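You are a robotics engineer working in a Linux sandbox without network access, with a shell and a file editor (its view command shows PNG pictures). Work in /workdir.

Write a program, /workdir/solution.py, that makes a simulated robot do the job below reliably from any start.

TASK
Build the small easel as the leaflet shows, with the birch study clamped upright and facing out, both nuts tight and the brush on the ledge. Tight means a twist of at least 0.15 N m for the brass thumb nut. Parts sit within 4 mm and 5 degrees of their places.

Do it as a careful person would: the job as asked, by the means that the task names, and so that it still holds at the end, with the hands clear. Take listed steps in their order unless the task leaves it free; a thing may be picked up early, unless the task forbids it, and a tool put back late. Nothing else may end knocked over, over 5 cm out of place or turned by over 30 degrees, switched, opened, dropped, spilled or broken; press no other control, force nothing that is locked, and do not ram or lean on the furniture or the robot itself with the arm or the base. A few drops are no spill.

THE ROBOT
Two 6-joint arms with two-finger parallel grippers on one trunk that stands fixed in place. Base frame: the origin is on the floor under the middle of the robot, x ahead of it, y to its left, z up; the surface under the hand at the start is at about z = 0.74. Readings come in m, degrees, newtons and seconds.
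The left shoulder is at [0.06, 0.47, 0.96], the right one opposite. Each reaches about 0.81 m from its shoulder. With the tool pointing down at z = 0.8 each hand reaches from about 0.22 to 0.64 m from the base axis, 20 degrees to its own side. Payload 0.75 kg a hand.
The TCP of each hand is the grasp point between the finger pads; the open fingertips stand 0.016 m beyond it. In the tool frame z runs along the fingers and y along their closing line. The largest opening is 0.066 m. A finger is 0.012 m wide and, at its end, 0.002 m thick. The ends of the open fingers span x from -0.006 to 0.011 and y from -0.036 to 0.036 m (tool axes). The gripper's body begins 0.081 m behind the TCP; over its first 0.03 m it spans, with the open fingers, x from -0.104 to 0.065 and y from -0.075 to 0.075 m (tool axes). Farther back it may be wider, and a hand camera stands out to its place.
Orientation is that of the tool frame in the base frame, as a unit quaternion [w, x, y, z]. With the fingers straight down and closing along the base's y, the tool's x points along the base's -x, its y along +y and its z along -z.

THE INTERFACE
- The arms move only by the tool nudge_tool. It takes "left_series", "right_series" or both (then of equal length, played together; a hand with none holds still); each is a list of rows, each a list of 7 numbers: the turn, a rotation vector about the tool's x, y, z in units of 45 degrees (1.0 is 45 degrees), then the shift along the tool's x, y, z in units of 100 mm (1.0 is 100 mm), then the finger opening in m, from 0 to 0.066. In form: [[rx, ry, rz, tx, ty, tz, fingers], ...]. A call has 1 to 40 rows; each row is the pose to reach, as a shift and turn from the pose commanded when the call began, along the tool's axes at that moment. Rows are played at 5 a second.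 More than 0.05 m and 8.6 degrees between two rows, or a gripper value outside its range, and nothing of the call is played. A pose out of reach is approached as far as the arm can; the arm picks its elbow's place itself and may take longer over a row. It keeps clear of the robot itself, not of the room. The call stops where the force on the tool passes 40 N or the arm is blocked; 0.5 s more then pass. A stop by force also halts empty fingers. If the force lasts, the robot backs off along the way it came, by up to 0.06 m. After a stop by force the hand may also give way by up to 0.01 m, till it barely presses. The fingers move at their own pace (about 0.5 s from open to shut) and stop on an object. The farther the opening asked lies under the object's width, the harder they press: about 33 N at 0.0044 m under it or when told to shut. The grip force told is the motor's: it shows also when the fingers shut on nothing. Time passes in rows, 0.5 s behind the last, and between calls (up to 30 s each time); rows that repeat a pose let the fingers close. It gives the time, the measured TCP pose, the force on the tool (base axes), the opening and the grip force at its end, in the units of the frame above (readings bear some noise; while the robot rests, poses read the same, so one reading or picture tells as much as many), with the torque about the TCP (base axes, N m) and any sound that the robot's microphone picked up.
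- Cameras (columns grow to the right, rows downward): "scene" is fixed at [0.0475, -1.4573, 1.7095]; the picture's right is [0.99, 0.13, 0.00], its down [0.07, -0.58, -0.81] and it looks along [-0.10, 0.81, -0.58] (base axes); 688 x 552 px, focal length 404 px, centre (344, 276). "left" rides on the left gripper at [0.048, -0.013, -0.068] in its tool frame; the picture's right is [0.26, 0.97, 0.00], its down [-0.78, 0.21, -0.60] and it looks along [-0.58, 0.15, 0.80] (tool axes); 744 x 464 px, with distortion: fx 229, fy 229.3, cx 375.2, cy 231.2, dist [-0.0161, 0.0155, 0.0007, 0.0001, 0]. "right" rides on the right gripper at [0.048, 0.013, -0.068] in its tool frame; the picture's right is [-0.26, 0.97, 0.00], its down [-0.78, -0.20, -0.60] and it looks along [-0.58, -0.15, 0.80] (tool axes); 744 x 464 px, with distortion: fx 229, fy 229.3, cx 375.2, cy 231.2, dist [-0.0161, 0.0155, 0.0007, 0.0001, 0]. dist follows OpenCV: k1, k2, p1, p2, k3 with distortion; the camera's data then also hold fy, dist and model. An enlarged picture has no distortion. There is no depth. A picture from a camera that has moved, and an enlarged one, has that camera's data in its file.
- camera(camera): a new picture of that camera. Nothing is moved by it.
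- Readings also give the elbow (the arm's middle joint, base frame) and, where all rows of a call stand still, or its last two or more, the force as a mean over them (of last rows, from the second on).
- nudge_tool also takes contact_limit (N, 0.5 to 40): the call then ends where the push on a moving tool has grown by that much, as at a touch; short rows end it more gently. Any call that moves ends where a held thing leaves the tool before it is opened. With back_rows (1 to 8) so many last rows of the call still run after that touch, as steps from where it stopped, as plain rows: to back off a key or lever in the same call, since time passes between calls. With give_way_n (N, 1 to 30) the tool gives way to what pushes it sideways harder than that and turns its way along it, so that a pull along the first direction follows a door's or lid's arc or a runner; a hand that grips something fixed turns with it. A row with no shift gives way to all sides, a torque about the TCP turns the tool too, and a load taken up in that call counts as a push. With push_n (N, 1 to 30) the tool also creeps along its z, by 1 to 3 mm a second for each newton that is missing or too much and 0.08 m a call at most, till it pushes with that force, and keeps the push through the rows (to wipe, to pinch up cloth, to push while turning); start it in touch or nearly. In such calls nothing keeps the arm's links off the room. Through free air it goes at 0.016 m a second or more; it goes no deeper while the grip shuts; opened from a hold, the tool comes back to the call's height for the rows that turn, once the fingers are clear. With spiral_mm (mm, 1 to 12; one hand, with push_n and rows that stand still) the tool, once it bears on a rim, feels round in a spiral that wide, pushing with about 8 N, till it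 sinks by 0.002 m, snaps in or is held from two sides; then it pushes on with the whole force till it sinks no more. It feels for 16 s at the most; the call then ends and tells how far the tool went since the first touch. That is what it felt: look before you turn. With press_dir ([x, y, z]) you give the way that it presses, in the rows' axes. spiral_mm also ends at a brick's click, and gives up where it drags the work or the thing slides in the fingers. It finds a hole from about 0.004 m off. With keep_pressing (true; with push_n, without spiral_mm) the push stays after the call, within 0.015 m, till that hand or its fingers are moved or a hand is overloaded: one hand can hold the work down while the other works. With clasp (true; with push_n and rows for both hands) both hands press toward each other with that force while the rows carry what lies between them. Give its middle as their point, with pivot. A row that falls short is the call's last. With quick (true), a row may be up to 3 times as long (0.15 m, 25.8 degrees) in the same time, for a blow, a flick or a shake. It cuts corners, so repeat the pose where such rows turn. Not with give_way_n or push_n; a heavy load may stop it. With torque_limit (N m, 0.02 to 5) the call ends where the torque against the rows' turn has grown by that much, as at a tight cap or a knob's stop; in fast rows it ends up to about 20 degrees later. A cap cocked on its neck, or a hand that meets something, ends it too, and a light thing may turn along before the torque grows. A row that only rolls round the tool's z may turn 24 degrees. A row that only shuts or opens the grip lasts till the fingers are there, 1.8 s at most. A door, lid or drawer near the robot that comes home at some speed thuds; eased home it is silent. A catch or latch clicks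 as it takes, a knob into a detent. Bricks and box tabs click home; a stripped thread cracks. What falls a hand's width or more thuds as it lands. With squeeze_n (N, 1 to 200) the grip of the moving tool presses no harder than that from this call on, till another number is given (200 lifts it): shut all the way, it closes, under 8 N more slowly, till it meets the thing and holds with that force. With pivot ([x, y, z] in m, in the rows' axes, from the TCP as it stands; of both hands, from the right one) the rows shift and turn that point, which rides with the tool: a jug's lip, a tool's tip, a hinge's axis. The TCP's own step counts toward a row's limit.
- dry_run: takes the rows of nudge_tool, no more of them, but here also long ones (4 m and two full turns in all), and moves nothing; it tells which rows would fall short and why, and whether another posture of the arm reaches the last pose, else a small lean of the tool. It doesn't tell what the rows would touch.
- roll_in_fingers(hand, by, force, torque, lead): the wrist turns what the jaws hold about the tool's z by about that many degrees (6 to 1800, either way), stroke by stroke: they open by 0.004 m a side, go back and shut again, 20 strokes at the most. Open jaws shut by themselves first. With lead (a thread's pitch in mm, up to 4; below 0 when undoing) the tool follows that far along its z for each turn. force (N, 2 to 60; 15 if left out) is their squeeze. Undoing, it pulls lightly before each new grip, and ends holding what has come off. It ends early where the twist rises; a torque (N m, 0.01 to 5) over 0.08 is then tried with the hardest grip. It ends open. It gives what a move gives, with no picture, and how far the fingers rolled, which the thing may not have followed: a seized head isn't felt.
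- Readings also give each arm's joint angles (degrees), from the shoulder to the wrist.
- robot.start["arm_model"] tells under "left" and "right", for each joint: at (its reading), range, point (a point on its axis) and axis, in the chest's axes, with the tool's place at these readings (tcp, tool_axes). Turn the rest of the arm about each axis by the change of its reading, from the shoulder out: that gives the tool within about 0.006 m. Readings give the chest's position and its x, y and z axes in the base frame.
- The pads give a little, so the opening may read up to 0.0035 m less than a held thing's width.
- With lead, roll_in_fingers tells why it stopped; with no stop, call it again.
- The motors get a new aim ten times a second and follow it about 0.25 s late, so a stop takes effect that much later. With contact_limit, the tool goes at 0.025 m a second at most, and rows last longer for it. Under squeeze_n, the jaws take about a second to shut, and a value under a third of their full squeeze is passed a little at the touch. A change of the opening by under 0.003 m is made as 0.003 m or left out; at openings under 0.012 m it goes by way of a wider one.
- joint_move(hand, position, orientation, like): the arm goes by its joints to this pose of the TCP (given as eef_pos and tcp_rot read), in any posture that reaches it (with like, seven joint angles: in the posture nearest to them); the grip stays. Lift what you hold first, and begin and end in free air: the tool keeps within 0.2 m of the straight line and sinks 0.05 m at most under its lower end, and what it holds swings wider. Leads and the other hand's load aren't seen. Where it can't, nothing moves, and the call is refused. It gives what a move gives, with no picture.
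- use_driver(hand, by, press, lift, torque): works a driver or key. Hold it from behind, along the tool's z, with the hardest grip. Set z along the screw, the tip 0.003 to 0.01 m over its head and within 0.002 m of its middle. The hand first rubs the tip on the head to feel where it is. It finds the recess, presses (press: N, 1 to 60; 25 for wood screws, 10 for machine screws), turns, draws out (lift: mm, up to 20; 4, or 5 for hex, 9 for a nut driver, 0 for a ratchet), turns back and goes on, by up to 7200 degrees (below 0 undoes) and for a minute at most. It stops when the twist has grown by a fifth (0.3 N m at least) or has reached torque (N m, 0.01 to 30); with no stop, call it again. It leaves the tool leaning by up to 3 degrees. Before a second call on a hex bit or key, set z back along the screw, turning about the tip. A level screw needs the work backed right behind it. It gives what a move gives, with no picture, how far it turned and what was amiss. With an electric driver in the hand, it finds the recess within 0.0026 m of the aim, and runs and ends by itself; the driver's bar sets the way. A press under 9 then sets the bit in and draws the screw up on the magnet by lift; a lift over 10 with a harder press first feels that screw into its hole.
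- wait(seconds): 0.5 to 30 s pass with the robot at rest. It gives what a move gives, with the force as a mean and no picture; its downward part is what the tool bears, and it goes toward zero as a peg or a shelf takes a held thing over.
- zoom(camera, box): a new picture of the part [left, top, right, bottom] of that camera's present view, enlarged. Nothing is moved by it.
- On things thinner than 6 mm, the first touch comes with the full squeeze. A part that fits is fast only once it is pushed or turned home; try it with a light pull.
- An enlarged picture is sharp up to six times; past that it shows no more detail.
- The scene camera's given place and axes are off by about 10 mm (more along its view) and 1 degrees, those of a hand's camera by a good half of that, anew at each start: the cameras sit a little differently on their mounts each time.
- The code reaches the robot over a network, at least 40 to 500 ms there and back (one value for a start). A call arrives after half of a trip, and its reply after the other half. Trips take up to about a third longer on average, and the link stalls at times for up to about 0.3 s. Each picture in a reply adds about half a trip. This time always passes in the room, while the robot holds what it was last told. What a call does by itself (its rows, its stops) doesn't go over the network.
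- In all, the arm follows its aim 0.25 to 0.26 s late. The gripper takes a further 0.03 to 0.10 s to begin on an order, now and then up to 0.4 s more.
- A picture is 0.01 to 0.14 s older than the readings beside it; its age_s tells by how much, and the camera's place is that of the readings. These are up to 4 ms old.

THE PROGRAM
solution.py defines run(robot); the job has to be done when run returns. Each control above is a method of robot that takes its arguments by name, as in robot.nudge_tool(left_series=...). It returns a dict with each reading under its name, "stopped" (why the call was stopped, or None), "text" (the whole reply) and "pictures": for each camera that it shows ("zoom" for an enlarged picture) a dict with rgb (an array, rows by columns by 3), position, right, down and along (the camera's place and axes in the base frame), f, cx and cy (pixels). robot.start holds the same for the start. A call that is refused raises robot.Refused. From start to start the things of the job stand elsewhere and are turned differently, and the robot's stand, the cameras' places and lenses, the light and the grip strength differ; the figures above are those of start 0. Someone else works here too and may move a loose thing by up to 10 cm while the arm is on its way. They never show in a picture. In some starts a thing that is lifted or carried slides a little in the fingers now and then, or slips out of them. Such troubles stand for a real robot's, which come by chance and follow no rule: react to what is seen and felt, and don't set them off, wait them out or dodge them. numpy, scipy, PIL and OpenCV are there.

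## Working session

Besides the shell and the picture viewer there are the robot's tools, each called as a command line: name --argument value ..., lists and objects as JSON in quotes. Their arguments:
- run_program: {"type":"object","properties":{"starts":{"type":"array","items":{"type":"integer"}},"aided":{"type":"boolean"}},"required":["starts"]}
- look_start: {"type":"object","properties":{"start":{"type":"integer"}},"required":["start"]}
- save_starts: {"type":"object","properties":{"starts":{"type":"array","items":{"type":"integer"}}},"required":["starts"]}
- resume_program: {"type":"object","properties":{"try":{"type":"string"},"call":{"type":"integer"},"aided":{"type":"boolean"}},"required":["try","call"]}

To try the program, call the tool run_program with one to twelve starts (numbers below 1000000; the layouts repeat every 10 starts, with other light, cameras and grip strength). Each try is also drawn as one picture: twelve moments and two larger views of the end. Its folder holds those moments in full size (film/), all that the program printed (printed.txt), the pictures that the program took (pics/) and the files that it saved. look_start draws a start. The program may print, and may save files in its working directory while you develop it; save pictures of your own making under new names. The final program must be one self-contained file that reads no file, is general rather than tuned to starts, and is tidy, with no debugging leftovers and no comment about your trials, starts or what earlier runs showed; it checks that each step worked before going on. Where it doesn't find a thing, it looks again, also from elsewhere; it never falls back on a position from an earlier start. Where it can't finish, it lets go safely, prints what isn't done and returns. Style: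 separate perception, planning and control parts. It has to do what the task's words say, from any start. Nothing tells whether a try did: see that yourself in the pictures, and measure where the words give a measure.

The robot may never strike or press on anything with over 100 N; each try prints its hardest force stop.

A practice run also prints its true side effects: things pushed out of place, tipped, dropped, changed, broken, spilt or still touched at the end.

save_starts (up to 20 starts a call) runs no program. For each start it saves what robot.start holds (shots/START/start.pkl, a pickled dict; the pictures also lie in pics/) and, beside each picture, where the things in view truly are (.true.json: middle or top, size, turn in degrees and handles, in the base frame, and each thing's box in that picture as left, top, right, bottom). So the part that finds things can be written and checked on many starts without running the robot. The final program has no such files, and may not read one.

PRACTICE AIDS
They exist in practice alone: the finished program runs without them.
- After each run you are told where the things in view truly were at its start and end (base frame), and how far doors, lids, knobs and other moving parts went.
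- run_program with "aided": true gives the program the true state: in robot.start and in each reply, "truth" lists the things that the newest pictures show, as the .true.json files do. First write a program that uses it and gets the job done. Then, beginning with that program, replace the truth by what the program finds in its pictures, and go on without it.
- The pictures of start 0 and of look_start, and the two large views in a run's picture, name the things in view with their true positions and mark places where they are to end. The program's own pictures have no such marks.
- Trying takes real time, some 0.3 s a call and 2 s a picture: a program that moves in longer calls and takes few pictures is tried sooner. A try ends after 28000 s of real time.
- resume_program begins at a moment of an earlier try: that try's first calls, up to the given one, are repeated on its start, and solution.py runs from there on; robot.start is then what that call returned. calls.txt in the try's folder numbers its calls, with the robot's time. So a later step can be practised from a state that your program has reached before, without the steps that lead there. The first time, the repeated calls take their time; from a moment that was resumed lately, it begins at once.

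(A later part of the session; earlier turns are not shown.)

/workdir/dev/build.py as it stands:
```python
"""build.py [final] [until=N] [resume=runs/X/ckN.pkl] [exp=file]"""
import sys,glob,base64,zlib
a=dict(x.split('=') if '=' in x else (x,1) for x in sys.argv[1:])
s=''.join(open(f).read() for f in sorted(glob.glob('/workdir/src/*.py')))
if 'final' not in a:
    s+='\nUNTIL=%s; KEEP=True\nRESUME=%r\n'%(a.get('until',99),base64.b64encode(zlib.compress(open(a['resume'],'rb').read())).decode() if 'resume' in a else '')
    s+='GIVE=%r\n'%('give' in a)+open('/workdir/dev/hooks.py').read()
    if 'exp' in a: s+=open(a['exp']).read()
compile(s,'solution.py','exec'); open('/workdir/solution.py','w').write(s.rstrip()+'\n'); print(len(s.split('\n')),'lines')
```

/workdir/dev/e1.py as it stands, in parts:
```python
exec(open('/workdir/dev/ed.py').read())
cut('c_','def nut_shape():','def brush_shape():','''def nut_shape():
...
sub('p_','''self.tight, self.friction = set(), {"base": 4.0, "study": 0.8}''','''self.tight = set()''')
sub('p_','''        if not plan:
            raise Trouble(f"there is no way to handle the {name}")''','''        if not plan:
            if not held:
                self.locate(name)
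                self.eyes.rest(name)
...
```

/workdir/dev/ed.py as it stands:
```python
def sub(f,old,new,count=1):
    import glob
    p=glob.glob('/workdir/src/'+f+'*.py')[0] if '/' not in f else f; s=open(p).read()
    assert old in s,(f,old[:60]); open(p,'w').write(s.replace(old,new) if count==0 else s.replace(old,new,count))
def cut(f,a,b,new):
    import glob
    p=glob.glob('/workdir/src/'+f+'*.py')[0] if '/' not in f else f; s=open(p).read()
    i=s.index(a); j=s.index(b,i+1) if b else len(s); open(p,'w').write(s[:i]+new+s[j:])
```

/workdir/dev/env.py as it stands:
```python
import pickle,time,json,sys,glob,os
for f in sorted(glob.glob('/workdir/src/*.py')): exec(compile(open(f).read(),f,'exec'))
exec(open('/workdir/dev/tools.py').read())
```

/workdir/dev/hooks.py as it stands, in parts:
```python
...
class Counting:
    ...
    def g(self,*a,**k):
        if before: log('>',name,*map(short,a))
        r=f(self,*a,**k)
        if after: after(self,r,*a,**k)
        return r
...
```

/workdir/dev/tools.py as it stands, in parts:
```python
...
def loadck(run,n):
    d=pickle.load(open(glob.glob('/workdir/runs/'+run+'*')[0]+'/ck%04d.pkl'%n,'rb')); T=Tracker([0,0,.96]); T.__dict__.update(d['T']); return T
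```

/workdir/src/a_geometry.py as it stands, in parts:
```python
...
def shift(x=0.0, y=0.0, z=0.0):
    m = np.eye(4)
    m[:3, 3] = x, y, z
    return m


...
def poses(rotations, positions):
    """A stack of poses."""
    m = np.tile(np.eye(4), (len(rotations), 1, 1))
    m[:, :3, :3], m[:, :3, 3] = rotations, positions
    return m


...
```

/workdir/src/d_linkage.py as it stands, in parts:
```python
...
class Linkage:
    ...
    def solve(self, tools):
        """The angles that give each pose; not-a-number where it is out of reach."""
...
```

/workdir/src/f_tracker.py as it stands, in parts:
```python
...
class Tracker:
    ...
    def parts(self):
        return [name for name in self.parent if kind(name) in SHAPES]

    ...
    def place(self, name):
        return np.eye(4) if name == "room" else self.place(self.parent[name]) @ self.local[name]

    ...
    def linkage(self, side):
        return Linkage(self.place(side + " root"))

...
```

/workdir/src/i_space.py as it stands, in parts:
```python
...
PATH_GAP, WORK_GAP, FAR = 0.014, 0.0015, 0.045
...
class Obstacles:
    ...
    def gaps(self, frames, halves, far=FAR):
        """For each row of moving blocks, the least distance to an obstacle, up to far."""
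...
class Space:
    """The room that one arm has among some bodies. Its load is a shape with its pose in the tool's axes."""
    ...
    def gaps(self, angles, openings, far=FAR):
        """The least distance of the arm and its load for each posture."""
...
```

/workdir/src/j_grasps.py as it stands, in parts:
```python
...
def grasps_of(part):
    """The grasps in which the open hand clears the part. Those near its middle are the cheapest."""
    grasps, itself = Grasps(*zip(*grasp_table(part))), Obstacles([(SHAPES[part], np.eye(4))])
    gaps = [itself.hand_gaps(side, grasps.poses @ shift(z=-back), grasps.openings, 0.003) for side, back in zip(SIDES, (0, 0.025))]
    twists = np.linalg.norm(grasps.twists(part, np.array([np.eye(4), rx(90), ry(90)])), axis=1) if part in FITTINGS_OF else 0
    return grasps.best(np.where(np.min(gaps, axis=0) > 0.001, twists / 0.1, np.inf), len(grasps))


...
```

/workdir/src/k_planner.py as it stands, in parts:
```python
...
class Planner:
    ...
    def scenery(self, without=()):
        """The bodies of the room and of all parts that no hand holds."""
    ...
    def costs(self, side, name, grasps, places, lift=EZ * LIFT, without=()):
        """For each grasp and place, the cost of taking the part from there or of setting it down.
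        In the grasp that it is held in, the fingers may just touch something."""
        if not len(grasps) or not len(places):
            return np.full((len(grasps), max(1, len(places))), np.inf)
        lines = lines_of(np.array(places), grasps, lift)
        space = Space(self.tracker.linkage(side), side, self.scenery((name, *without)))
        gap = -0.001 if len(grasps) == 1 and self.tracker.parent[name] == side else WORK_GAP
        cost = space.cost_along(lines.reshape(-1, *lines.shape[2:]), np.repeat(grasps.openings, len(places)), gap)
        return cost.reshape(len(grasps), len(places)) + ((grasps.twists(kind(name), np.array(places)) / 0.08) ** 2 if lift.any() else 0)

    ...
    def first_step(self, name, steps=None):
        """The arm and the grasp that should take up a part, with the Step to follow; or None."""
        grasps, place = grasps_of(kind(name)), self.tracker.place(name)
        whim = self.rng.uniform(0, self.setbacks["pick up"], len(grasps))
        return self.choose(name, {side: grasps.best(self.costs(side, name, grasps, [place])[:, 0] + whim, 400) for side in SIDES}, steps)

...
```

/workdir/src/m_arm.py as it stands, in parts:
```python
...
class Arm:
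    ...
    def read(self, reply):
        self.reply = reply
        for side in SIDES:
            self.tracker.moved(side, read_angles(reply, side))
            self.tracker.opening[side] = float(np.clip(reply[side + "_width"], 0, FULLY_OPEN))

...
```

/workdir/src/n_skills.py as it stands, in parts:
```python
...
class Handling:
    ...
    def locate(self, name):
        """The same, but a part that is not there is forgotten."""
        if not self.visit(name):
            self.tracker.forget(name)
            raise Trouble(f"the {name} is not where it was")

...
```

View /workdir/pics/m.png

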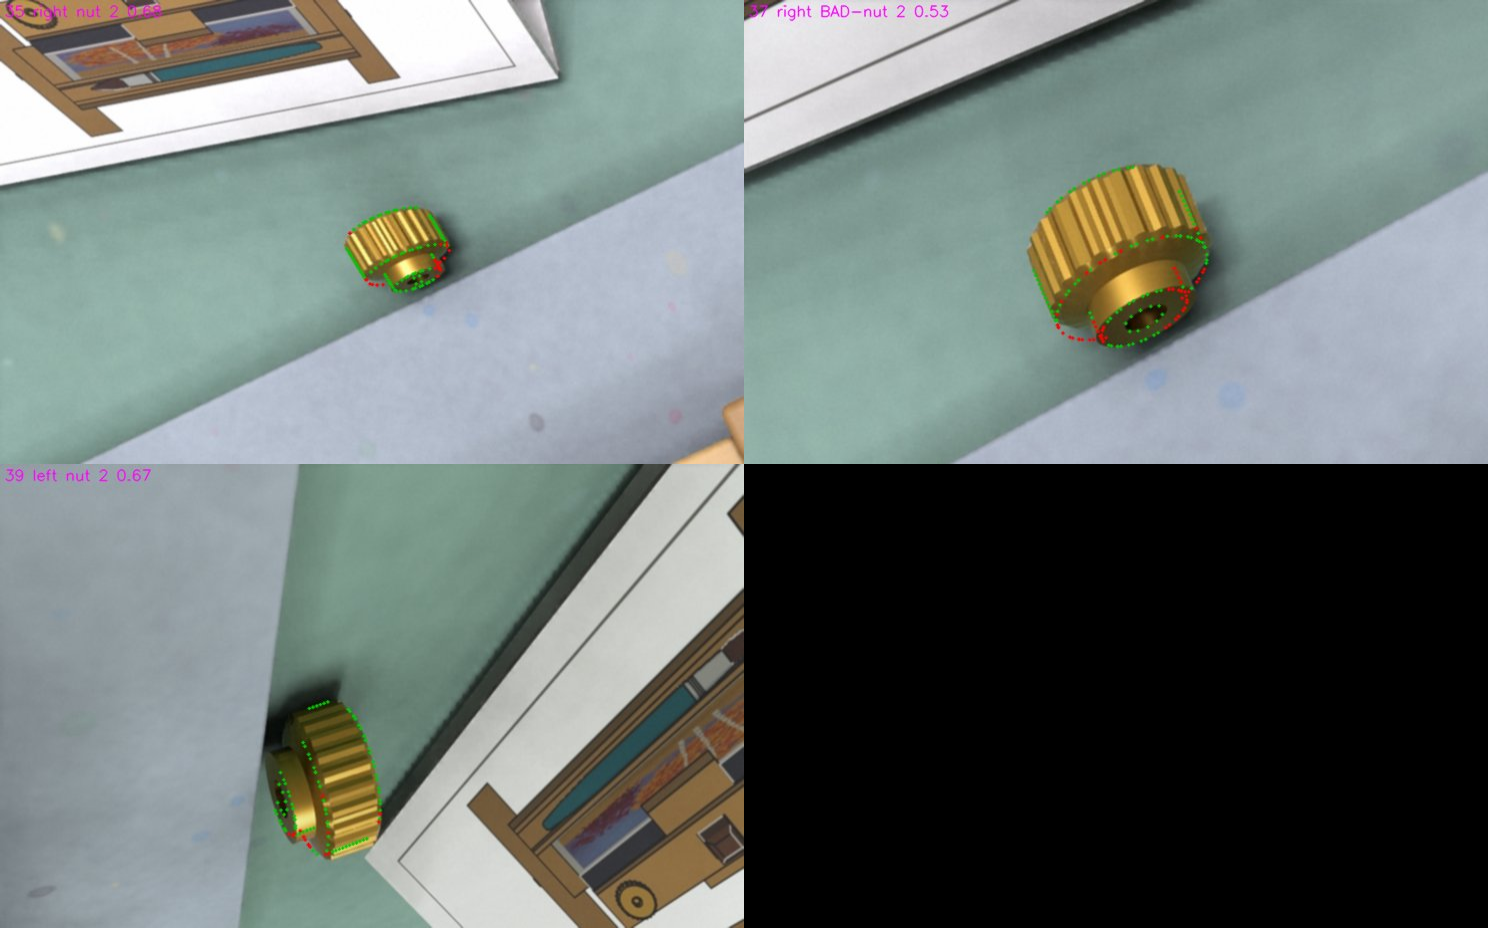

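```bash
cd /workdir; cat src/c_parts.py | sed -n 1,184p; grep -n "def rest" -A22 src/h_eyes.py
```

```text
LEAN = 10.9
SOCKETS = shift(-0.0253, 0, 0.0427) @ ry(LEAN)
SOCKET_DEPTH, POST_GAP, NUT_WIDTH = 0.030, 0.070, 0.0242
BOARD_HALF = np.array([0.175, 0.370])
TABLE_TOP, BOARD_THICKNESS = 0.740, 0.011
BOARD_TOP = TABLE_TOP + BOARD_THICKNESS
IN_FRONT = shift(0.49, 0, BOARD_TOP)
BOARD_FROM_BASE, HOLDER, RESTS = shift(-0.017), shift(0.135, -0.255), shift(-0.145)
STANDS = {"study": [HOLDER], "brush": [RESTS @ shift(z=0.014), RESTS @ shift(z=0.014) @ rz(180)]}
POSTS_ACROSS = (-70, 0, 70)


def base_shape():
    shape = Shape("wood")
    for y in (107, -107):
        shape.box(span(92.3), span(12, y), (3, 29), radius=1.3, ends=(False, True)).box(span(80), span(4, y), (0, 3), edges=False)
    shape.box(span(17), span(95), (-35, 0), frame=SOCKETS).box((61, 84.5), span(96), (6.8, 24.8), ends=(False, True))
    for y in POSTS_ACROSS:
        shape.rim(rectangle(0, y, 8.35, 9.4), 0, 1, SOCKETS)
    return shape.done()


def post_shape(material, length, chamfer, inset):
    sections = [(0, inset), (chamfer, 0), (length - 5, 0), (length, 3)]
    return Shape(material).loft([(z, *span(8 - less), *span(9 - less)) for z, less in sections])


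def ledge_shape():
    shape = Shape("wood").box((-42.8, 15.1), span(105), (0, 13.5))
    for x in ((-42.8, -39.6), (-24.9, -21.9)):
        shape.box(x, span(105), (11.5, 20.5), ends=(False, True))
    for y in POSTS_ACROSS:
        shape.rim(rectangle(0, y, 8.8, 9.8), 13.5, 1).rim(rectangle(0, y, 8.8, 9.8), 0, -1)
    return shape.done()


def study_shape():
    picture = rectangle(0, 0, 56.15, 83.6)
    return Shape("any").box(span(6), span(90), (0, 125)).rim(picture, 0, 1, shift(-0.006, 0, 0.0625) @ ry(-90)).done()


def clamp_shape():
    shape = Shape("wood").box(span(28), span(25), (0, 18.6))
    for frame in (np.eye(4), rz(180)):
        shape.loft([(-6.4, 26, 28, -25, 25), (2, 19.5, 28, -25, 25)], frame, ends=(True, False))
    return shape.rim(rectangle(0, 0, 8.55, 9.6), 18.6, 1).rim(rectangle(0, 0, 8.55, 9.6), 0, -1).done()


def rail_shape():
    shape = Shape("wood").box(span(15), span(90), (0, 14))
    for z, up in ((14, 1), (0, -1)):
        shape.rim(rectangle(0, 0, 8.8, 9.8), z, up).rim(circle(4.5, 16, 70), z, up).rim(circle(4.5, 16, -70), z, up)
    return shape.done()


def nut_shape():
    shape = Shape("brass", 0.8).rod([(5.9, 12.65), (15.4, 12.65)], slack=0.3).rod([(0, 7.6), (6.8, 7.6)])
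    shape.rod([(15, 10), (16, 10)], edges=False)
    shape.rim(circle(11.55, 32), 16, 1, hole=False, bevel=1).rim(circle(12.4, 32), 5.9, -1, hole=False, slack=0.55)
    return shape.rim(circle(3.35, 12), 16, 1, bevel=2).rim(circle(7.55, 20), 0, -1, hole=False).rim(circle(3.35, 12), 0, -1, bevel=2).done()


def brush_shape():
    """Only the painted handle has edges: its sides, the ball at its butt, and the ring where the paint ends."""
    along, handle = rx(-90), [(-82, 2.9), (-76, 3.5), (-60, 4.55), (-40, 5.3), (20, 5.3), (37, 5.1)]
    shape = Shape("teal").rod(handle, along, slack=0.25).rod([(37.7, 5.3), (60, 5.3), (85, 4.5)], along, edges=False)
    for roll, side in itertools.product(range(0, 180, 30), (1, -1)):
        shape.line(ry(roll), (-1, -82.2, 0), (1, -82.2, 0), EX, EY, 2.9, side, 0.4)
    for roll in range(0, 360, 20):
        shape.line(ry(roll), (-1, 37, 5.1), (1, 37, 5.1), EZ, unit(0.1 * EY - EZ), slack=0.5)
    return shape.rod([(-85, 1), (-82, 1)], along, edges=False).done()


def with_fittings(shape):
    """Adds the study's holder and the brush's rests, which stand on the board."""
    for side in (1, -1):
        for x in ((7, 21), (-21, -7)):
            shape.box(x, span(8, 60 * side), (0, 28), frame=HOLDER, edges=False)
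        shape.box(span(13), span(4.5, 28.5 * side), (0, 17), frame=RESTS, edges=False)
    return shape.done()


def board_shape():
    return with_fittings(Shape("board", 4).box(*(span(1000 * half) for half in BOARD_HALF), (-1000 * BOARD_THICKNESS, 0)))


FITTINGS = with_fittings(Shape("wood"))
SHAPES = {
    "board": board_shape(), "base": base_shape(), "ledge": ledge_shape(), "study": study_shape(),
    "upright": post_shape("wood", 205, 3.1, 1.8).rod([(205, 2.7), (230.5, 2.7)]).rim(circle(2.2, 8), 231, 1, hole=False, slack=0.3).done(),
    "mast": post_shape("dark wood", 250, 5, 3).done(), "clamp": clamp_shape(), "rail": rail_shape(), "nut": nut_shape(), "brush": brush_shape(),
}
FRAME, NUTS = ("upright 1", "upright 2", "ledge", "mast", "study", "clamp", "rail"), ("nut 1", "nut 2")
LOOSE_PARTS = ("study", "ledge", "mast", "upright 1", "upright 2", "rail", "clamp", "brush", "nut 1", "nut 2")
WAYS_TO_LIE = {
    "base": [np.eye(4)], "brush": [np.eye(4)], "rail": [np.eye(4), ry(90)], "nut": [np.eye(4), rx(180), rx(90)],
    "upright": [ry(90), ry(90) @ rz(90)], "mast": [ry(90), ry(90) @ rz(90)], "study": [np.eye(4), ry(90), ry(-90)],
    "ledge": [np.eye(4), rx(180), ry(90), ry(-90)], "clamp": [np.eye(4), rx(180), rx(90), ry(90)],
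}


def kind(name):
    """'upright 2' is of the kind 'upright'."""
    return name.split()[0]


def shape_of(name):
    return SHAPES[kind(name)]


def laid(name, rotation, x=0.0, y=0.0):
    """The pose of a part that lies on the board, turned so and with its middle at x, y."""
    shape = shape_of(name)
    heights = (shape.point if kind(name) == "nut" else shape.corners) @ rotation[2, :3]
    middle = rotation[:3, :3] @ shape.centre
    return pose(rotation, (x - middle[0], y - middle[1], BOARD_TOP - heights.min()))


def middle_of(name, place):
    return apply(place, shape_of(name).centre)


SIDES = ("left", "right")
OTHER = {"left": "right", "right": "left"}
SHOULDERS = {"left": shift(0.06, 0.47, 0), "right": shift(0.06, -0.47, 0)}
MOUNTS = {"left": pose(turn([-31.2, -23.96, 72.41]), [0.0485, -0.0125, -0.0668]),
          "right": pose(turn([-25.71, -33.35, 100.82]), [0.0473, 0.0116, -0.0684])}
FINGER = [(-81, -21, 21, 6, 22), (-58, -27, 28, 6, 23), (-40, -23, 21, 5.5, 24), (-22, -15.4, 15.9, 3.8, 18.7), (16, -1.35, 8.55, -0.13, 1.5)]
FULLY_OPEN = 0.066
PINCH = np.array([0.003, 0, 0.014])


def finger_section(z, opening, sign, more=0.0):
    x0, x1, y0, y1 = (np.interp(z, [row[0] for row in FINGER], [row[k] for row in FINGER]) for k in range(1, 5))
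    return (z, x0 - more, x1 + more, *sorted((sign * (opening / 2 + y0 - min(more, 0.6)), sign * (opening / 2 + y1 + more))))


def finger_tips(opening):
    """The straight ends of both fingers, whose edges show how the camera is mounted."""
    shape = Shape("finger", 1)
    for sign in (1, -1):
        shape.loft([finger_section(z, 1000 * opening, sign) for z in (-22, 16)], radius=0, ends=(False, True))
    return shape.done()


@functools.lru_cache(maxsize=None)
def finger_shadows(millimetres):
    """Both fingers, a little enlarged, as they hide things from a camera."""
    shape = Shape("finger")
    for sign in (1, -1):
        for levels, more in (((-22, 16.8), 0.9), ((-36, -21), 1.5), ((-58, -33), 4), ((-81, -57), 4)):
            shape.loft([finger_section(z, millimetres, sign, more) for z in levels], radius=0, edges=False)
    return shape.box(span(24), span(75), (-100, -72), edges=False).done()


@functools.lru_cache(maxsize=None)
def finger_blocks(millimetres):
    """Both fingers in thin slices, as they collide."""
    shape, levels = Shape("finger"), (-81, -58, -44, -30, -17, -6, 2, 8, 13, 16)
    for sign, pair in itertools.product((1, -1), zip(levels, levels[1:])):
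        shape.loft([finger_section(z, millimetres, sign) for z in pair], edges=False)
    return shape.done()


def solid_boxes(*boxes):
    shape = Shape("robot")
    for x, y, z, *frame in boxes:
        shape.box(x, y, z, frame=frame[0] if frame else np.eye(4), edges=False)
    return shape.done()


def hand_shape(side):
    """The last block is the one that can meet the arm's own forearm."""
    return solid_boxes((span(22), span(75), (-100, -81)), (span(29), span(75), (-116, -100)), ((-45, 26), span(26), (-165, -105)),
                       (span(28), span(32), (-222, -160)), (span(10), span(10), (-28, -2), MOUNTS[side]),
                       ((20, 55), span(6, 1000 * MOUNTS[side][1, 3]), (-96, -80)), ((-70, -30), span(14), (-150, -118)),
                       ((-28, 23), span(23), (-17, 21), shift(-0.085, 0, -0.126) @ ry(25)))


HANDS = {side: hand_shape(side) for side in SIDES}
LINKS = {1: solid_boxes(((-30, 30), span(45), (0, 320)), ((0, 90), span(50), (270, 335))),
         2: solid_boxes((span(32), span(40), (-20, 300)))}


128:    def rest(self, name):
129-        """Tells the tracker that a part lies flat, where it seems to and is well on the board."""
130-        tracker = self.tracker
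131-        place = tracker.place(name)
132-        flat, middle = flat_near(name, place), middle_of(name, place)
133-        margin = min(0.03, shape_of(name).size.max() / 2)
134-        inside = name in ("base", "board") or np.all(np.abs(apply(inv(tracker.place("board")), middle)[:2]) < BOARD_HALF - margin)
135-        rise, tilt = middle[2] - middle_of(name, flat)[2], 12 if kind(name) == "nut" else 6
136-        if name != "brush" and inside and (name == "base" or apart(flat, place)[1] < tilt and -0.015 < rise < 0.005):
137-            axes = pose(inv(flat), shape_of(name).centre)
138-            tracker.assume("room", name, flat, spread((200, 200, 0.25), (0.12, 0.12, 200)), axes)
139-
140-    def shown(self, side, covered, points):
141-        """Which points (camera axes) are in the camera's whole view, and not at a covered pixel."""
142-        pixels = self.lens[side].project(points)
143-        inside = self.lens[side].contains(pixels, 12) & (points[..., 2] > 0.02)
144-        columns, rows = np.moveaxis(pixels * inside[..., None], -1, 0).astype(int)
145-        return inside & ~covered[rows, columns]
146-
147-    def identify(self, side, name, guesses, least):
148-        """Enlarges the spot of some guesses (poses in the room) and enters the one that fits, if any does."""
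149-        tracker, shape, camera = self.tracker, shape_of(name), side + " camera"
150-        reach = np.array(list(itertools.product((-0.014, 0.014), repeat=3)))
```

```bash
cd /workdir; cat src/i_space.py; cat src/d_linkage.py
```

```text
# ============================================================================
# PLANNING 1: keeping clear of things. A body is a shape with its pose.
# ============================================================================

PATH_GAP, WORK_GAP, FAR = 0.014, 0.0015, 0.045
LEVERS = np.array([0.6, 0.6, 0.45, 0.2, 0.25, 0.15]) * np.pi / 180
ROBOT_AND_TABLE = solid_boxes(
    ((-400, 200), span(620), (-260, -120)), ((-100, 50), span(80), (-120, 1100)), ((200, 1500), span(1500), (-320, -220)),
    *(((-40, 150), span(90, y), (-120, -75)) for y in (470, -470)))
BEYOND_BOARD = solid_boxes(
    ((230, 600), span(900), (-11, 110)), ((280, 600), span(900), (100, 300)),
    *((span(250), span(300, y), (-11, 55)) for y in (730, -730)))


def separation(frames, halves, other_frames, other_halves):
    """For pairs of boxes a lower bound of their distance; below zero where they overlap."""
    back = np.swapaxes(frames[..., :3, :3], -1, -2)
    turned = back @ other_frames[..., :3, :3]
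    offset = (back @ (other_frames[..., :3, 3:] - frames[..., :3, 3:]))
    size, mine, theirs = np.abs(turned), halves[..., :, None], other_halves[..., None, :]
    own_faces = np.abs(offset) - mine - (size * theirs).sum(axis=-1, keepdims=True)
    other_faces = np.abs((turned * offset).sum(axis=-2, keepdims=True)) - theirs - (size * mine).sum(axis=-2, keepdims=True)
    a, b = [1, 2, 0], [2, 0, 1]
    edges = np.abs(offset[..., b, :] * turned[..., a, :] - offset[..., a, :] * turned[..., b, :])
    edges -= mine[..., a, :] * size[..., b, :] + mine[..., b, :] * size[..., a, :]
    edges -= theirs[..., a] * size[..., b] + theirs[..., b] * size[..., a]
    edges = np.where(size < 0.999, edges / np.sqrt(np.maximum(1 - size ** 2, 1e-4)), -1)
    return np.maximum.reduce([part.max(axis=(-1, -2)) for part in (own_faces, other_faces, edges)])


class Obstacles:
    """The blocks of some bodies that stand still."""

    def __init__(self, bodies):
        self.frames = np.concatenate([place @ shape.frames for shape, place in bodies])
        self.halves = np.concatenate([shape.halves for shape, _ in bodies])
        self.low, self.high = self.bounds(self.frames, self.halves)

    @staticmethod
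    def bounds(frames, halves):
        extent = (np.abs(frames[..., :3, :3]) * halves[..., None, :]).sum(axis=-1)
        return frames[..., :3, 3] - extent, frames[..., :3, 3] + extent

    def gaps(self, frames, halves, far=FAR):
        """For each row of moving blocks, the least distance to an obstacle, up to far."""
        low, high = self.bounds(frames, halves)
        low, high, result = low - far, high + far, np.full(len(frames), far)
        row, fixed = np.nonzero(np.all((low.min(axis=1)[:, None] < self.high) & (high.max(axis=1)[:, None] > self.low), axis=-1))
        pair, block = np.nonzero(np.all((low[row] < self.high[fixed, None]) & (high[row] > self.low[fixed, None]), axis=-1))
        row, fixed = row[pair], fixed[pair]
        np.minimum.at(result, row, separation(frames[row, block], halves[block], self.frames[fixed], self.halves[fixed]))
        return result

    def gaps_of(self, shape, places, far=FAR):
        return self.gaps(places[:, None] @ shape.frames, shape.halves, far)

    def hand_gaps(self, side, tools, openings, far=FAR):
        """The least distance of a hand for each of its poses."""
        hand, fingers = HANDS[side], finger_blocks(0)
        slid = np.tile(fingers.frames, (len(tools), 1, 1, 1))
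        slid[..., 1, 3] += np.sign(fingers.frames[:, 1, 3]) * np.reshape(openings, (-1, 1)) / 2
        frames = np.concatenate([tools[:, None] @ hand.frames, tools[:, None] @ slid], axis=1)
        return self.gaps(frames, np.vstack([hand.halves + 0.003, fingers.halves]), far)


def arm_bodies(linkage, side, angles, opening):
    frames = linkage.frames(angles)
    return [(LINKS[1], frames[1]), (LINKS[2], frames[2]), (HANDS[side], frames[6]), (finger_blocks(round(1000 * opening)), frames[6])]


class Space:
    """The room that one arm has among some bodies. Its load is a shape with its pose in the tool's axes."""

    def __init__(self, linkage, side, bodies, load=None):
        self.linkage, self.side, self.load, self.obstacles = linkage, side, load, Obstacles(bodies)

    def gaps(self, angles, openings, far=FAR):
        """The least distance of the arm and its load for each posture."""
        openings, result = np.broadcast_to(openings, len(angles)), [np.zeros(0)]
        for start in range(0, len(angles), 200):
            frames, around = self.linkage.frames(angles[start:start + 200]), self.obstacles
            links = np.concatenate([frames[:, k, None] @ shape.frames for k, shape in LINKS.items()], axis=1)
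            sizes = np.vstack([shape.halves for shape in LINKS.values()])
            gaps = [around.hand_gaps(self.side, frames[:, 6], openings[start:start + 200], far), around.gaps(links, sizes + 0.008, far)]
            outer, outer_sizes = HANDS[self.side].frames[-1:], HANDS[self.side].halves[-1:]
            if self.load:
                shape, place = self.load
                gaps.append(around.gaps_of(shape, frames[:, 6] @ place, far))
                outer, outer_sizes = np.vstack([outer, place @ shape.frames]), np.vstack([outer_sizes, shape.halves + 0.012])
            own = separation((frames[:, 6, None] @ outer)[:, :, None], outer_sizes[:, None], links[:, None], sizes[None])
            result.append(np.minimum.reduce(gaps + [own.min(axis=(1, 2)) + 0.008]))
        return np.concatenate(result)

    def cost_along(self, lines, openings, gap, most=3000):
        """The cost of moving the tool along each line of poses: infinite where it cannot, or not with such a gap."""
        angles = self.linkage.solve(lines)
        cost = strain(angles).max(axis=1)
        cost[np.nan_to_num(np.abs(np.diff(angles, axis=1))).max(axis=(1, 2)) > 25] = np.inf
        cost[np.argsort(cost)[most:]] = np.inf
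        least, openings = np.full(len(lines), 0.01), np.broadcast_to(openings, len(lines))
        for k in range(lines.shape[1]):
            alive = np.flatnonzero(np.isfinite(cost) & (least > gap))
            least[alive] = np.minimum(least[alive], self.gaps(angles[alive, k], openings[alive], 0.01))
        return np.where(least > gap, cost + 0.002 / np.maximum(least, WORK_GAP) + 800 * np.maximum(WORK_GAP - least, 0) - 0.2, np.inf)

    def route(self, start, goal, opening, rng):
        """Closely spaced postures from start to goal with their gaps, or None."""
        ends = np.array([start, goal])
        end_gaps = self.gaps(ends, opening)

        def needed(gap, angles):
            """Near a tight end less of a gap will do."""
            return np.minimum((end_gaps - 0.0015 + 0.1 * np.maximum(np.abs(angles[:, None] - ends) @ LEVERS - 0.04, 0)).min(axis=1), gap)

        def leg(gap, a, b):
            path = np.linspace(a, b, 2 + int(np.abs(b - a) @ LEVERS / 0.014))
            gaps = self.gaps(path, opening)
            return path, gaps, gaps - needed(gap, path)

        legs = self.search(ends, functools.partial(leg, PATH_GAP))
        for width, gap in zip((0.6, 1, 1.5, 1, 2.2), PATH_GAP * np.array([1, 1, 1, 0.6, 0.6])):
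            if legs:
                break
            nodes = start + (goal - start) * np.clip(rng.uniform(-0.4, 1.4, (170, 1)), 0, 1)
            nodes += rng.normal((0, -8, 0, 0, 0, 0), (10, 12, 14, 20, 18, 20), (170, 6)) * width * rng.uniform(0.2, 1, (170, 1))
            nodes = np.vstack([np.clip(nodes, LOWEST, HIGHEST), self.retreats(ends, rng)])
            legs = self.search(np.vstack([ends, nodes[self.gaps(nodes, opening) > 1.3 * needed(gap, nodes)]]), functools.partial(leg, gap))
        return legs and tuple(np.concatenate(part) for part in zip(*legs))[:2]

    def retreats(self, ends, rng, count=70):
        """Postures in which the tool has risen or drawn back from one of the ends, without turning."""
        tools = self.linkage.tool(ends)[rng.integers(0, 2, count)]
        ways = np.where(rng.random((count, 1)) < 0.5, EZ, -tools[:, :3, 2]) + rng.normal(size=(count, 3)) * rng.choice((0, 0.5, 1.5), (count, 1))
        tools[:, :3, 3] += unit(ways) * rng.uniform(0.02, 0.14, (count, 1))
        angles = self.linkage.solve(tools)
        return angles[np.isfinite(angles).all(axis=1)]

    @staticmethod
    def search(nodes, leg):
        """A short chain of free legs from the first node to the second, or None. Legs near a spot that was blocked grow dearer."""
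        points, tried = nodes * LEVERS, {}
        squares = ((points[:, None] - points) ** 2).sum(axis=-1) + 1e-9
        lengths = np.sqrt(squares) + 0.3 * squares + 0.02
        while len(tried) < 100:
            before, chain = dijkstra(lengths, indices=1, return_predecessors=True)[1], [0]
            while chain[-1] > 1 or len(chain) == 1:
                chain.append(before[chain[-1]])
            if chain[-1] < 0:
                break
            pairs = list(zip(chain, chain[1:]))
            for a, b in pairs:
                path, _, spare = tried[a, b] = tried.get((a, b)) or leg(nodes[a], nodes[b])
                if spare.min() < 0:
                    near = ((points - path[spare.argmin()] * LEVERS) ** 2).sum(axis=1)
                    along = np.clip((squares + near[:, None] - near) / (2 * squares), 0, 1)
                    passing = (1 - along) * near[:, None] + along * near - along * (1 - along) * squares
                    lengths += (lengths > 0) * 0.15 * np.exp(-passing / 0.04 ** 2)
                    lengths[a, b] = lengths[b, a] = 0
                    break
            else:
                return [tried[pair] for pair in pairs]
        return None


# ============================================================================
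# KINEMATICS of one arm: waist, shoulder, elbow, forearm roll, wrist, tool roll
# ============================================================================

UPPER_ARM, UPPER_ARM_KINK = float(np.hypot(0.3, 0.06)), float(np.degrees(np.arctan2(0.06, 0.3)))
FOREARM, HAND = 0.3, 0.1998
LOWEST = np.array([-110, -70, 22, -167, 12, -168.0])
HIGHEST = np.array([110, 67.5, 150, 167, 119, 168.0])
JOINT_AXIS = [2, 1, 1, 2, 1, 2]
MASSES = [(0.0, 0, 0, 0), (0.8, 0.01, 0, 0.21), (0.35, 0, 0, 0.1), (0.4, 0, 0, 0.25), (0.12, 0, 0, 0.04), (0.7, -0.012, 0, 0.105)]


def spin(axis, angles):
    """Rotation matrices about a coordinate axis."""
    cos, sin = np.cos(np.radians(angles)), np.sin(np.radians(angles))
    i, j = (axis + 1) % 3, (axis + 2) % 3
    m = np.zeros(np.shape(angles) + (3, 3))
    m[..., axis, axis], m[..., i, i], m[..., j, j], m[..., j, i], m[..., i, j] = 1, cos, cos, sin, -sin
    return m


class Linkage:
    """Angles and poses may be stacked along leading axes."""

    def __init__(self, root):
        self.root = root

    def frames(self, angles):
        """The poses of the six links, each on its joint's axis, and of the TCP."""
        angles = np.asarray(angles, float)
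        frames = np.tile(np.eye(4), angles.shape[:-1] + (7, 1, 1))
        rotation, position = self.root[:3, :3], self.root[:3, 3]
        for k, reach in enumerate([(0, 0, 0), (0.06, 0, 0.3), (0, 0, 0), (0, 0, FOREARM), (0, 0, 0), (0, 0, HAND)]):
            rotation = rotation @ spin(JOINT_AXIS[k], angles[..., k])
            frames[..., k, :3, :3], frames[..., k, :3, 3] = rotation, position
            position = position + rotation @ reach
        frames[..., 6, :3, :3], frames[..., 6, :3, 3] = rotation, position
        return frames

    def tool(self, angles):
        return self.frames(angles)[..., 6, :, :]

    def jacobian(self, angles):
        """The tool's twist for one radian of each joint."""
        frames = self.frames(angles)
        axes, back = frames[np.arange(6), :3, JOINT_AXIS], frames[6, :3, :3].T
        return np.vstack([back @ np.cross(axes, frames[6, :3, 3] - frames[:6, :3, 3]).T, back @ axes.T])

    def weight(self, angles, load=0.0, middle=np.zeros(3)):
        """The torque on each joint, in N m, of the links' weight and of a load with its middle in the tool's axes."""
        frames, masses = self.frames(angles), np.vstack([MASSES, np.r_[load, middle]])
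        pulls = np.outer(-9.8 * masses[:, 0], EZ)
        centres = np.einsum("kij,kj->ki", frames[:, :3, :3], masses[:, 1:]) + frames[:, :3, 3]
        moments, forces = (np.cumsum(part[::-1], axis=0)[:0:-1] for part in (np.cross(centres, pulls), pulls))
        return ((moments - np.cross(frames[:6, :3, 3], forces)) * frames[np.arange(6), :3, JOINT_AXIS]).sum(axis=1)

    def solve(self, tools):
        """The angles that give each pose; not-a-number where it is out of reach."""
        tools = inv(self.root) @ tools
        wrist = tools[..., :3, 3] - tools[..., :3, 2] * HAND
        far = np.linalg.norm(wrist, axis=-1)
        with np.errstate(invalid="ignore"):
            slope = np.degrees(np.arccos(wrist[..., 2] / far))
            lift = np.degrees(np.arccos((UPPER_ARM ** 2 + far ** 2 - FOREARM ** 2) / (2 * UPPER_ARM * far)))
            drop = np.degrees(np.arccos((FOREARM ** 2 + far ** 2 - UPPER_ARM ** 2) / (2 * FOREARM * far)))
        waist = np.degrees(np.arctan2(wrist[..., 1], wrist[..., 0]))
        rest = np.swapaxes(spin(2, waist) @ spin(1, slope + drop), -1, -2) @ tools[..., :3, :3]
        hand = [np.arctan2(rest[..., 1, 2], rest[..., 0, 2]), np.arccos(np.clip(rest[..., 2, 2], -1, 1)),
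                np.arctan2(rest[..., 2, 1], -rest[..., 2, 0])]
        angles = np.stack([waist, slope - lift - UPPER_ARM_KINK, drop + lift + UPPER_ARM_KINK, *np.degrees(hand)], axis=-1)
        return np.where(np.all((angles > LOWEST) & (angles < HIGHEST), axis=-1, keepdims=True), angles, np.nan)


ARM = Linkage(np.eye(4))


def strain(angles):
    """A cost that grows towards the joints' limits and is infinite out of reach."""
    room = np.minimum(angles - LOWEST, HIGHEST - angles) / [20, 15, 25, 30, 20, 25]
    return np.nan_to_num((np.clip(1 - room, 0, 1) ** 2).sum(axis=-1), nan=np.inf)
```

```bash
cd /workdir; cat > dev/t49.py <<'E'
exec(open('/workdir/dev/env.py').read())
np.set_printoptions(precision=3,suppress=True)
T=loadck('030_start37',40); P=Planner(T); name='nut 2'
p0=T.place(name).copy(); g=grasps_of('nut'); print('board edge',T.place('board')[0,3]+.175)
for dz,dx in ((0,0),(.0015,0),(.0025,0),(.0025,-.002),(.0025,.002),(.004,0)):
    T.local[name]=shift(dx,0,dz)@p0; pl=T.place(name)
    c=P.costs('right',name,g,[pl])[:,0]; k=c.argmin(); print(dz,dx,np.isfinite(c).sum(),c.min(),(pl@g.poses[k])[:3,2],(pl@g.poses[k])[:3,1],T.linkage('right').solve(pl@g.poses[k]))
    tools=pl@g.poses; q=T.linkage('right').solve(tools); ok=np.isfinite(q).all(axis=1)
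    G=np.array([Space(T.linkage('right'),'right',[b]).gaps(q[ok],g.openings[ok],.01) for b in P.scenery((name,))]); m=G.min(axis=0)
    for j in np.argsort(-m)[:3]: print('   ',m[j].round(4),G[:4,j].round(4)*1e3,tools[ok][j][:3,2],tools[ok][j][:3,1],q[ok][j].round())
    r=P.first_step(name); print('  ->',r and (r[0],r[2].action,r[2].cost))
print([k for k in T.parts()])
E
python dev/t49.py
```

```text
board edge 0.6085834771494576
0 0 0 inf [-0.892 -0.254 -0.374] [-0.007  0.835 -0.55 ] [nan nan nan nan nan nan]
    0.0009 [ 3.6 10.  10.   0.9] [ 0.459  0.088 -0.884] [-0.03  -0.993 -0.114] [  36.   66.   41.  -15.   48. -133.]
    0.0008 [ 2.  10.  10.   0.8] [ 0.459  0.088 -0.884] [0.03  0.993 0.114] [ 36.  67.  40. -15.  49.  46.]
    -0.0006 [ 1.5 10.  10.  -0.6] [ 0.459  0.088 -0.884] [-0.03  -0.993 -0.114] [  36.   67.   41.  -15.   48. -134.]
  -> None
0.0015 0 2 1.4600743694575735 [ 0.459  0.088 -0.884] [-0.03  -0.993 -0.114] [  35.742   65.825   41.5    -14.77    48.215 -133.448]
    0.0024 [ 5.1 10.  10.   2.4] [ 0.459  0.088 -0.884] [-0.03  -0.993 -0.114] [  36.   66.   41.  -15.   48. -133.]
    0.0016 [ 3.5 10.  10.   1.6] [ 0.459  0.088 -0.884] [0.03  0.993 0.114] [ 36.  66.  40. -14.  49.  46.]
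    0.0004 [ 4.9 10.   4.3  0.4] [ 0.571  0.077 -0.818] [-0.03  -0.993 -0.114] [  37.   62.   52.  -27.   38. -121.]
  -> ('right', 'hand over', np.float64(3.4937753500063917))
0.0025 0 2 1.20735480077482 [ 0.459  0.088 -0.884] [-0.03  -0.993 -0.114] [  35.741   65.715   41.523  -14.75    48.298 -133.478]
    0.0034 [ 6.1 10.  10.   3.4] [ 0.459  0.088 -0.884] [-0.03  -0.993 -0.114] [  36.   66.   42.  -15.   48. -133.]
    0.002 [ 4.5 10.  10.   2. ] [ 0.459  0.088 -0.884] [0.03  0.993 0.114] [ 36.  66.  40. -14.  49.  46.]
    0.0014 [ 5.9 10.   5.2  1.4] [ 0.571  0.077 -0.818] [-0.03  -0.993 -0.114] [  37.   62.   52.  -27.   38. -121.]
  -> ('right', 'hand over', np.float64(3.1457843463962263))
0.0025 -0.002 2 1.545934446434771 [ 0.459  0.088 -0.884] [-0.03  -0.993 -0.114] [  35.856   65.148   42.679  -14.946   47.757 -133.133]
    0.0023 [ 7.  10.   5.9  2.3] [ 0.567 -0.061 -0.821] [-0.021 -0.998  0.06 ] [  40.   67.   41.  -32.   50. -124.]
    0.002 [ 6.1 10.  10.   2. ] [ 0.459  0.088 -0.884] [-0.03  -0.993 -0.114] [  36.   65.   43.  -15.   48. -133.]
    0.0013 [ 4.  10.  10.   1.3] [ 0.459  0.088 -0.884] [-0.03  -0.993 -0.114] [  36.   66.   42.  -15.   48. -133.]
  -> ('right', 'hand over', np.float64(3.4162823432928304))
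0.0025 0.002 3 1.3017395488545935 [ 0.459  0.088 -0.884] [-0.03  -0.993 -0.114] [  35.627   66.306   40.321  -14.553   48.862 -133.826]
    0.0034 [ 6.1 10.  10.   3.4] [ 0.459  0.088 -0.884] [-0.03  -0.993 -0.114] [  36.   66.   40.  -15.   49. -134.]
    0.0033 [ 4.5 10.  10.   3.3] [ 0.459  0.088 -0.884] [0.03  0.993 0.114] [ 35.  67.  39. -14.  50.  46.]
    0.0024 [ 4.  10.  10.   2.4] [ 0.459  0.088 -0.884] [-0.03  -0.993 -0.114] [  36.   67.   39.  -14.   49. -134.]
  -> ('right', 'hand over', np.float64(2.941344562141536))
0.004 0 7 0.8680929892244076 [ 0.571  0.077 -0.818] [-0.03  -0.993 -0.114] [  37.349   61.801   52.162  -26.994   37.919 -121.518]
    0.0046 [ 8.5 10.   8.2  4.6] [ 0.567 -0.061 -0.821] [-0.021 -0.998  0.06 ] [  40.   67.   40.  -31.   51. -125.]
    0.0045 [ 7.6 10.  10.   4.5] [ 0.459  0.088 -0.884] [-0.03  -0.993 -0.114] [  36.   66.   42.  -15.   48. -134.]
    0.0029 [ 7.4 10.   6.5  2.9] [ 0.571  0.077 -0.818] [-0.03  -0.993 -0.114] [  37.   62.   52.  -27.   38. -122.]
  -> ('right', 'hand over', np.float64(2.759717201638283))
['base', 'board', 'ledge', 'upright 1', 'upright 2', 'clamp', 'brush', 'mast', 'rail', 'nut 1', 'study', 'nut 2']
```

```bash
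cd /workdir; cp -r src backup/src_6; cat > dev/e2.py <<'E'
exec(open('/workdir/dev/ed.py').read())
sub('k_','''        In the grasp that it is held in, the fingers may just touch something."""''','''        In the grasp that it is held in, or when no other way was found, the fingers may just touch something."""''')
sub('k_','''gap = -0.001 if len(grasps) == 1 and self.tracker.parent[name] == side else WORK_GAP''','''gap = -0.001 if self.setbacks["no way"] or len(grasps) == 1 and self.tracker.parent[name] == side else WORK_GAP''')
sub('p_','''        if not plan:
            if not held:
                self.locate(name)''','''        if not plan:
            self.planner.setbacks["no way"] += 1
            if not held:
                self.locate(name)''')
E
python dev/e2.py; sed -i 's/^p0=T.place/P.setbacks["no way"]=1; p0=T.place/' dev/t49.py; python dev/t49.py | grep -v "^    "; time python dev/t28.py 0167 "study,drag" 2>&1 | tail -40
```

```text
board edge 0.6085834771494576
0 0 4 2.4451725550476997 [ 0.459  0.088 -0.884] [-0.03  -0.993 -0.114] [  35.743   65.991   41.462  -14.8     48.091 -133.403]
  -> ('right', 'hand over', np.float64(4.302076472902682))
0.0015 0 8 1.4600743694575735 [ 0.459  0.088 -0.884] [-0.03  -0.993 -0.114] [  35.742   65.825   41.5    -14.77    48.215 -133.448]
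  -> ('right', 'hand over', np.float64(3.309143119162524))
0.0025 0 12 1.20735480077482 [ 0.459  0.088 -0.884] [-0.03  -0.993 -0.114] [  35.741   65.715   41.523  -14.75    48.298 -133.478]
  -> ('right', 'hand over', np.float64(3.0121357628829295))
0.0025 -0.002 11 1.545934446434771 [ 0.459  0.088 -0.884] [-0.03  -0.993 -0.114] [  35.856   65.148   42.679  -14.946   47.757 -133.133]
  -> ('right', 'hand over', np.float64(3.2224967086184204))
0.0025 0.002 13 1.3017395488545935 [ 0.459  0.088 -0.884] [-0.03  -0.993 -0.114] [  35.627   66.306   40.321  -14.553   48.862 -133.826]
  -> ('right', 'hand over', np.float64(2.9706250620874117))
0.004 0 15 0.8680929892244076 [ 0.571  0.077 -0.818] [-0.03  -0.993 -0.114] [  37.349   61.801   52.162  -26.994   37.919 -121.518]
  -> ('right', 'hand over', np.float64(2.7558557106934014))
['base', 'board', 'ledge', 'upright 1', 'upright 2', 'clamp', 'brush', 'mast', 'rail', 'nut 1', 'study', 'nut 2']
layout 0 (0.507, -0.12) []
  study: right picks at [  0. -30.  70.] az 90 pitch 70 q [ -1  52  52  21  77 -95]
      seat cost 1.9 az 117 pitch 67 q [ 21  33  77  24  74 -74] [ 0.482 -0.19   0.871] 1.1s
   slide -0.07 ('right', array([1.309]), array([  0. , -83.5,  63. ]), 'az 90 pitch 0 q [  -2   46  101   88   91 -136]')
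  lane 24 [-0.06  -0.228] [0.2] 0.1s
   nut q [array([24., 25., 68.,  4., 98., 24.])]
   grasp 8 ('right', np.int64(8), array([1.229]), array([-72., 107.,  13.]), 'az 0 pitch 50 q [ 62  51  74 -51  47  96]', 'az 0 pitch 50 q [ 52  25 134 -99  31 145]') 0.2s
layout 1 (0.457, -0.07) ['nut 2']
  study: right picks at [  0. -30.  70.] az 90 pitch 50 q [-3 45 75 43 70 68]
      seat cost 1.9 az 103 pitch 49 q [22 26 98 49 60 89] [ 0.432 -0.14   0.871] 0.8s
   slide -0.07 ('right', array([1.31]), array([  0. , -83.5,  63. ]), 'az 90 pitch 0 q [   5   41  113   95   88 -144]')
  lane 24 [-0.042 -0.204] [0.201] 0.1s
   nut q [array([33., 26., 65.,  6., 98., 33.])]
   grasp 8 ('right', np.int64(7), array([1.273]), array([-72., 107.,  13.]), 'az 0 pitch 50 q [ 69  56  64 -48  55  96]', 'az 0 pitch 50 q [ 64  29 123 -79  36 134]') 0.1s
layout 6 (0.557, -0.02) []
  study: right picks at [  0. -30. 112.] az 77 pitch 39 q [   1   58   45   53   71 -100]
      seat cost 3.6 az 86 pitch 41 q [ 23  37  73  53  57 -82] [ 0.532 -0.08   0.871] 1.0s
   slide -0.06 ('right', array([1.31]), array([  0. , -83.5,  63. ]), 'az 90 pitch 0 q [  11   53   84   98   82 -126]')
  lane 32 [-0.114 -0.246] [0.887] 0.1s
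   nut q [array([ 32.,  33.,  54.,   6., 102.,  33.])]
   grasp 11 ('right', np.int64(10), array([1.383]), array([ -72., -107.,   13.]), 'az 0 pitch 60 q [  47   41   91  -41   34 -101]', 'az 0 pitch 60 q [  26   15  148 -129   16  -27]') 0.1s
layout 7 (0.457, -0.07) []
  study: right picks at [  0. -30.  70.] az 90 pitch 50 q [-3 45 75 43 70 68]
      seat cost 1.9 az 103 pitch 49 q [22 26 98 49 60 89] [ 0.432 -0.14   0.871] 0.7s
   slide -0.07 ('right', array([1.31]), array([  0. , -83.5,  63. ]), 'az 90 pitch 0 q [   5   41  113   95   88 -144]')
  lane 24 [-0.042 -0.204] [0.201] 0.1s
   nut q [array([33., 26., 65.,  6., 98., 33.])]
   grasp 8 ('right', np.int64(7), array([1.273]), array([-72., 107.,  13.]), 'az 0 pitch 50 q [ 69  56  64 -48  55  96]', 'az 0 pitch 50 q [ 64  29 123 -79  36 134]') 0.1s
real	0m6.238s
user	0m6.254s
sys	0m0.117s
```

```bash
cd /workdir; python dev/build.py give
```

```text
2908 lines
```

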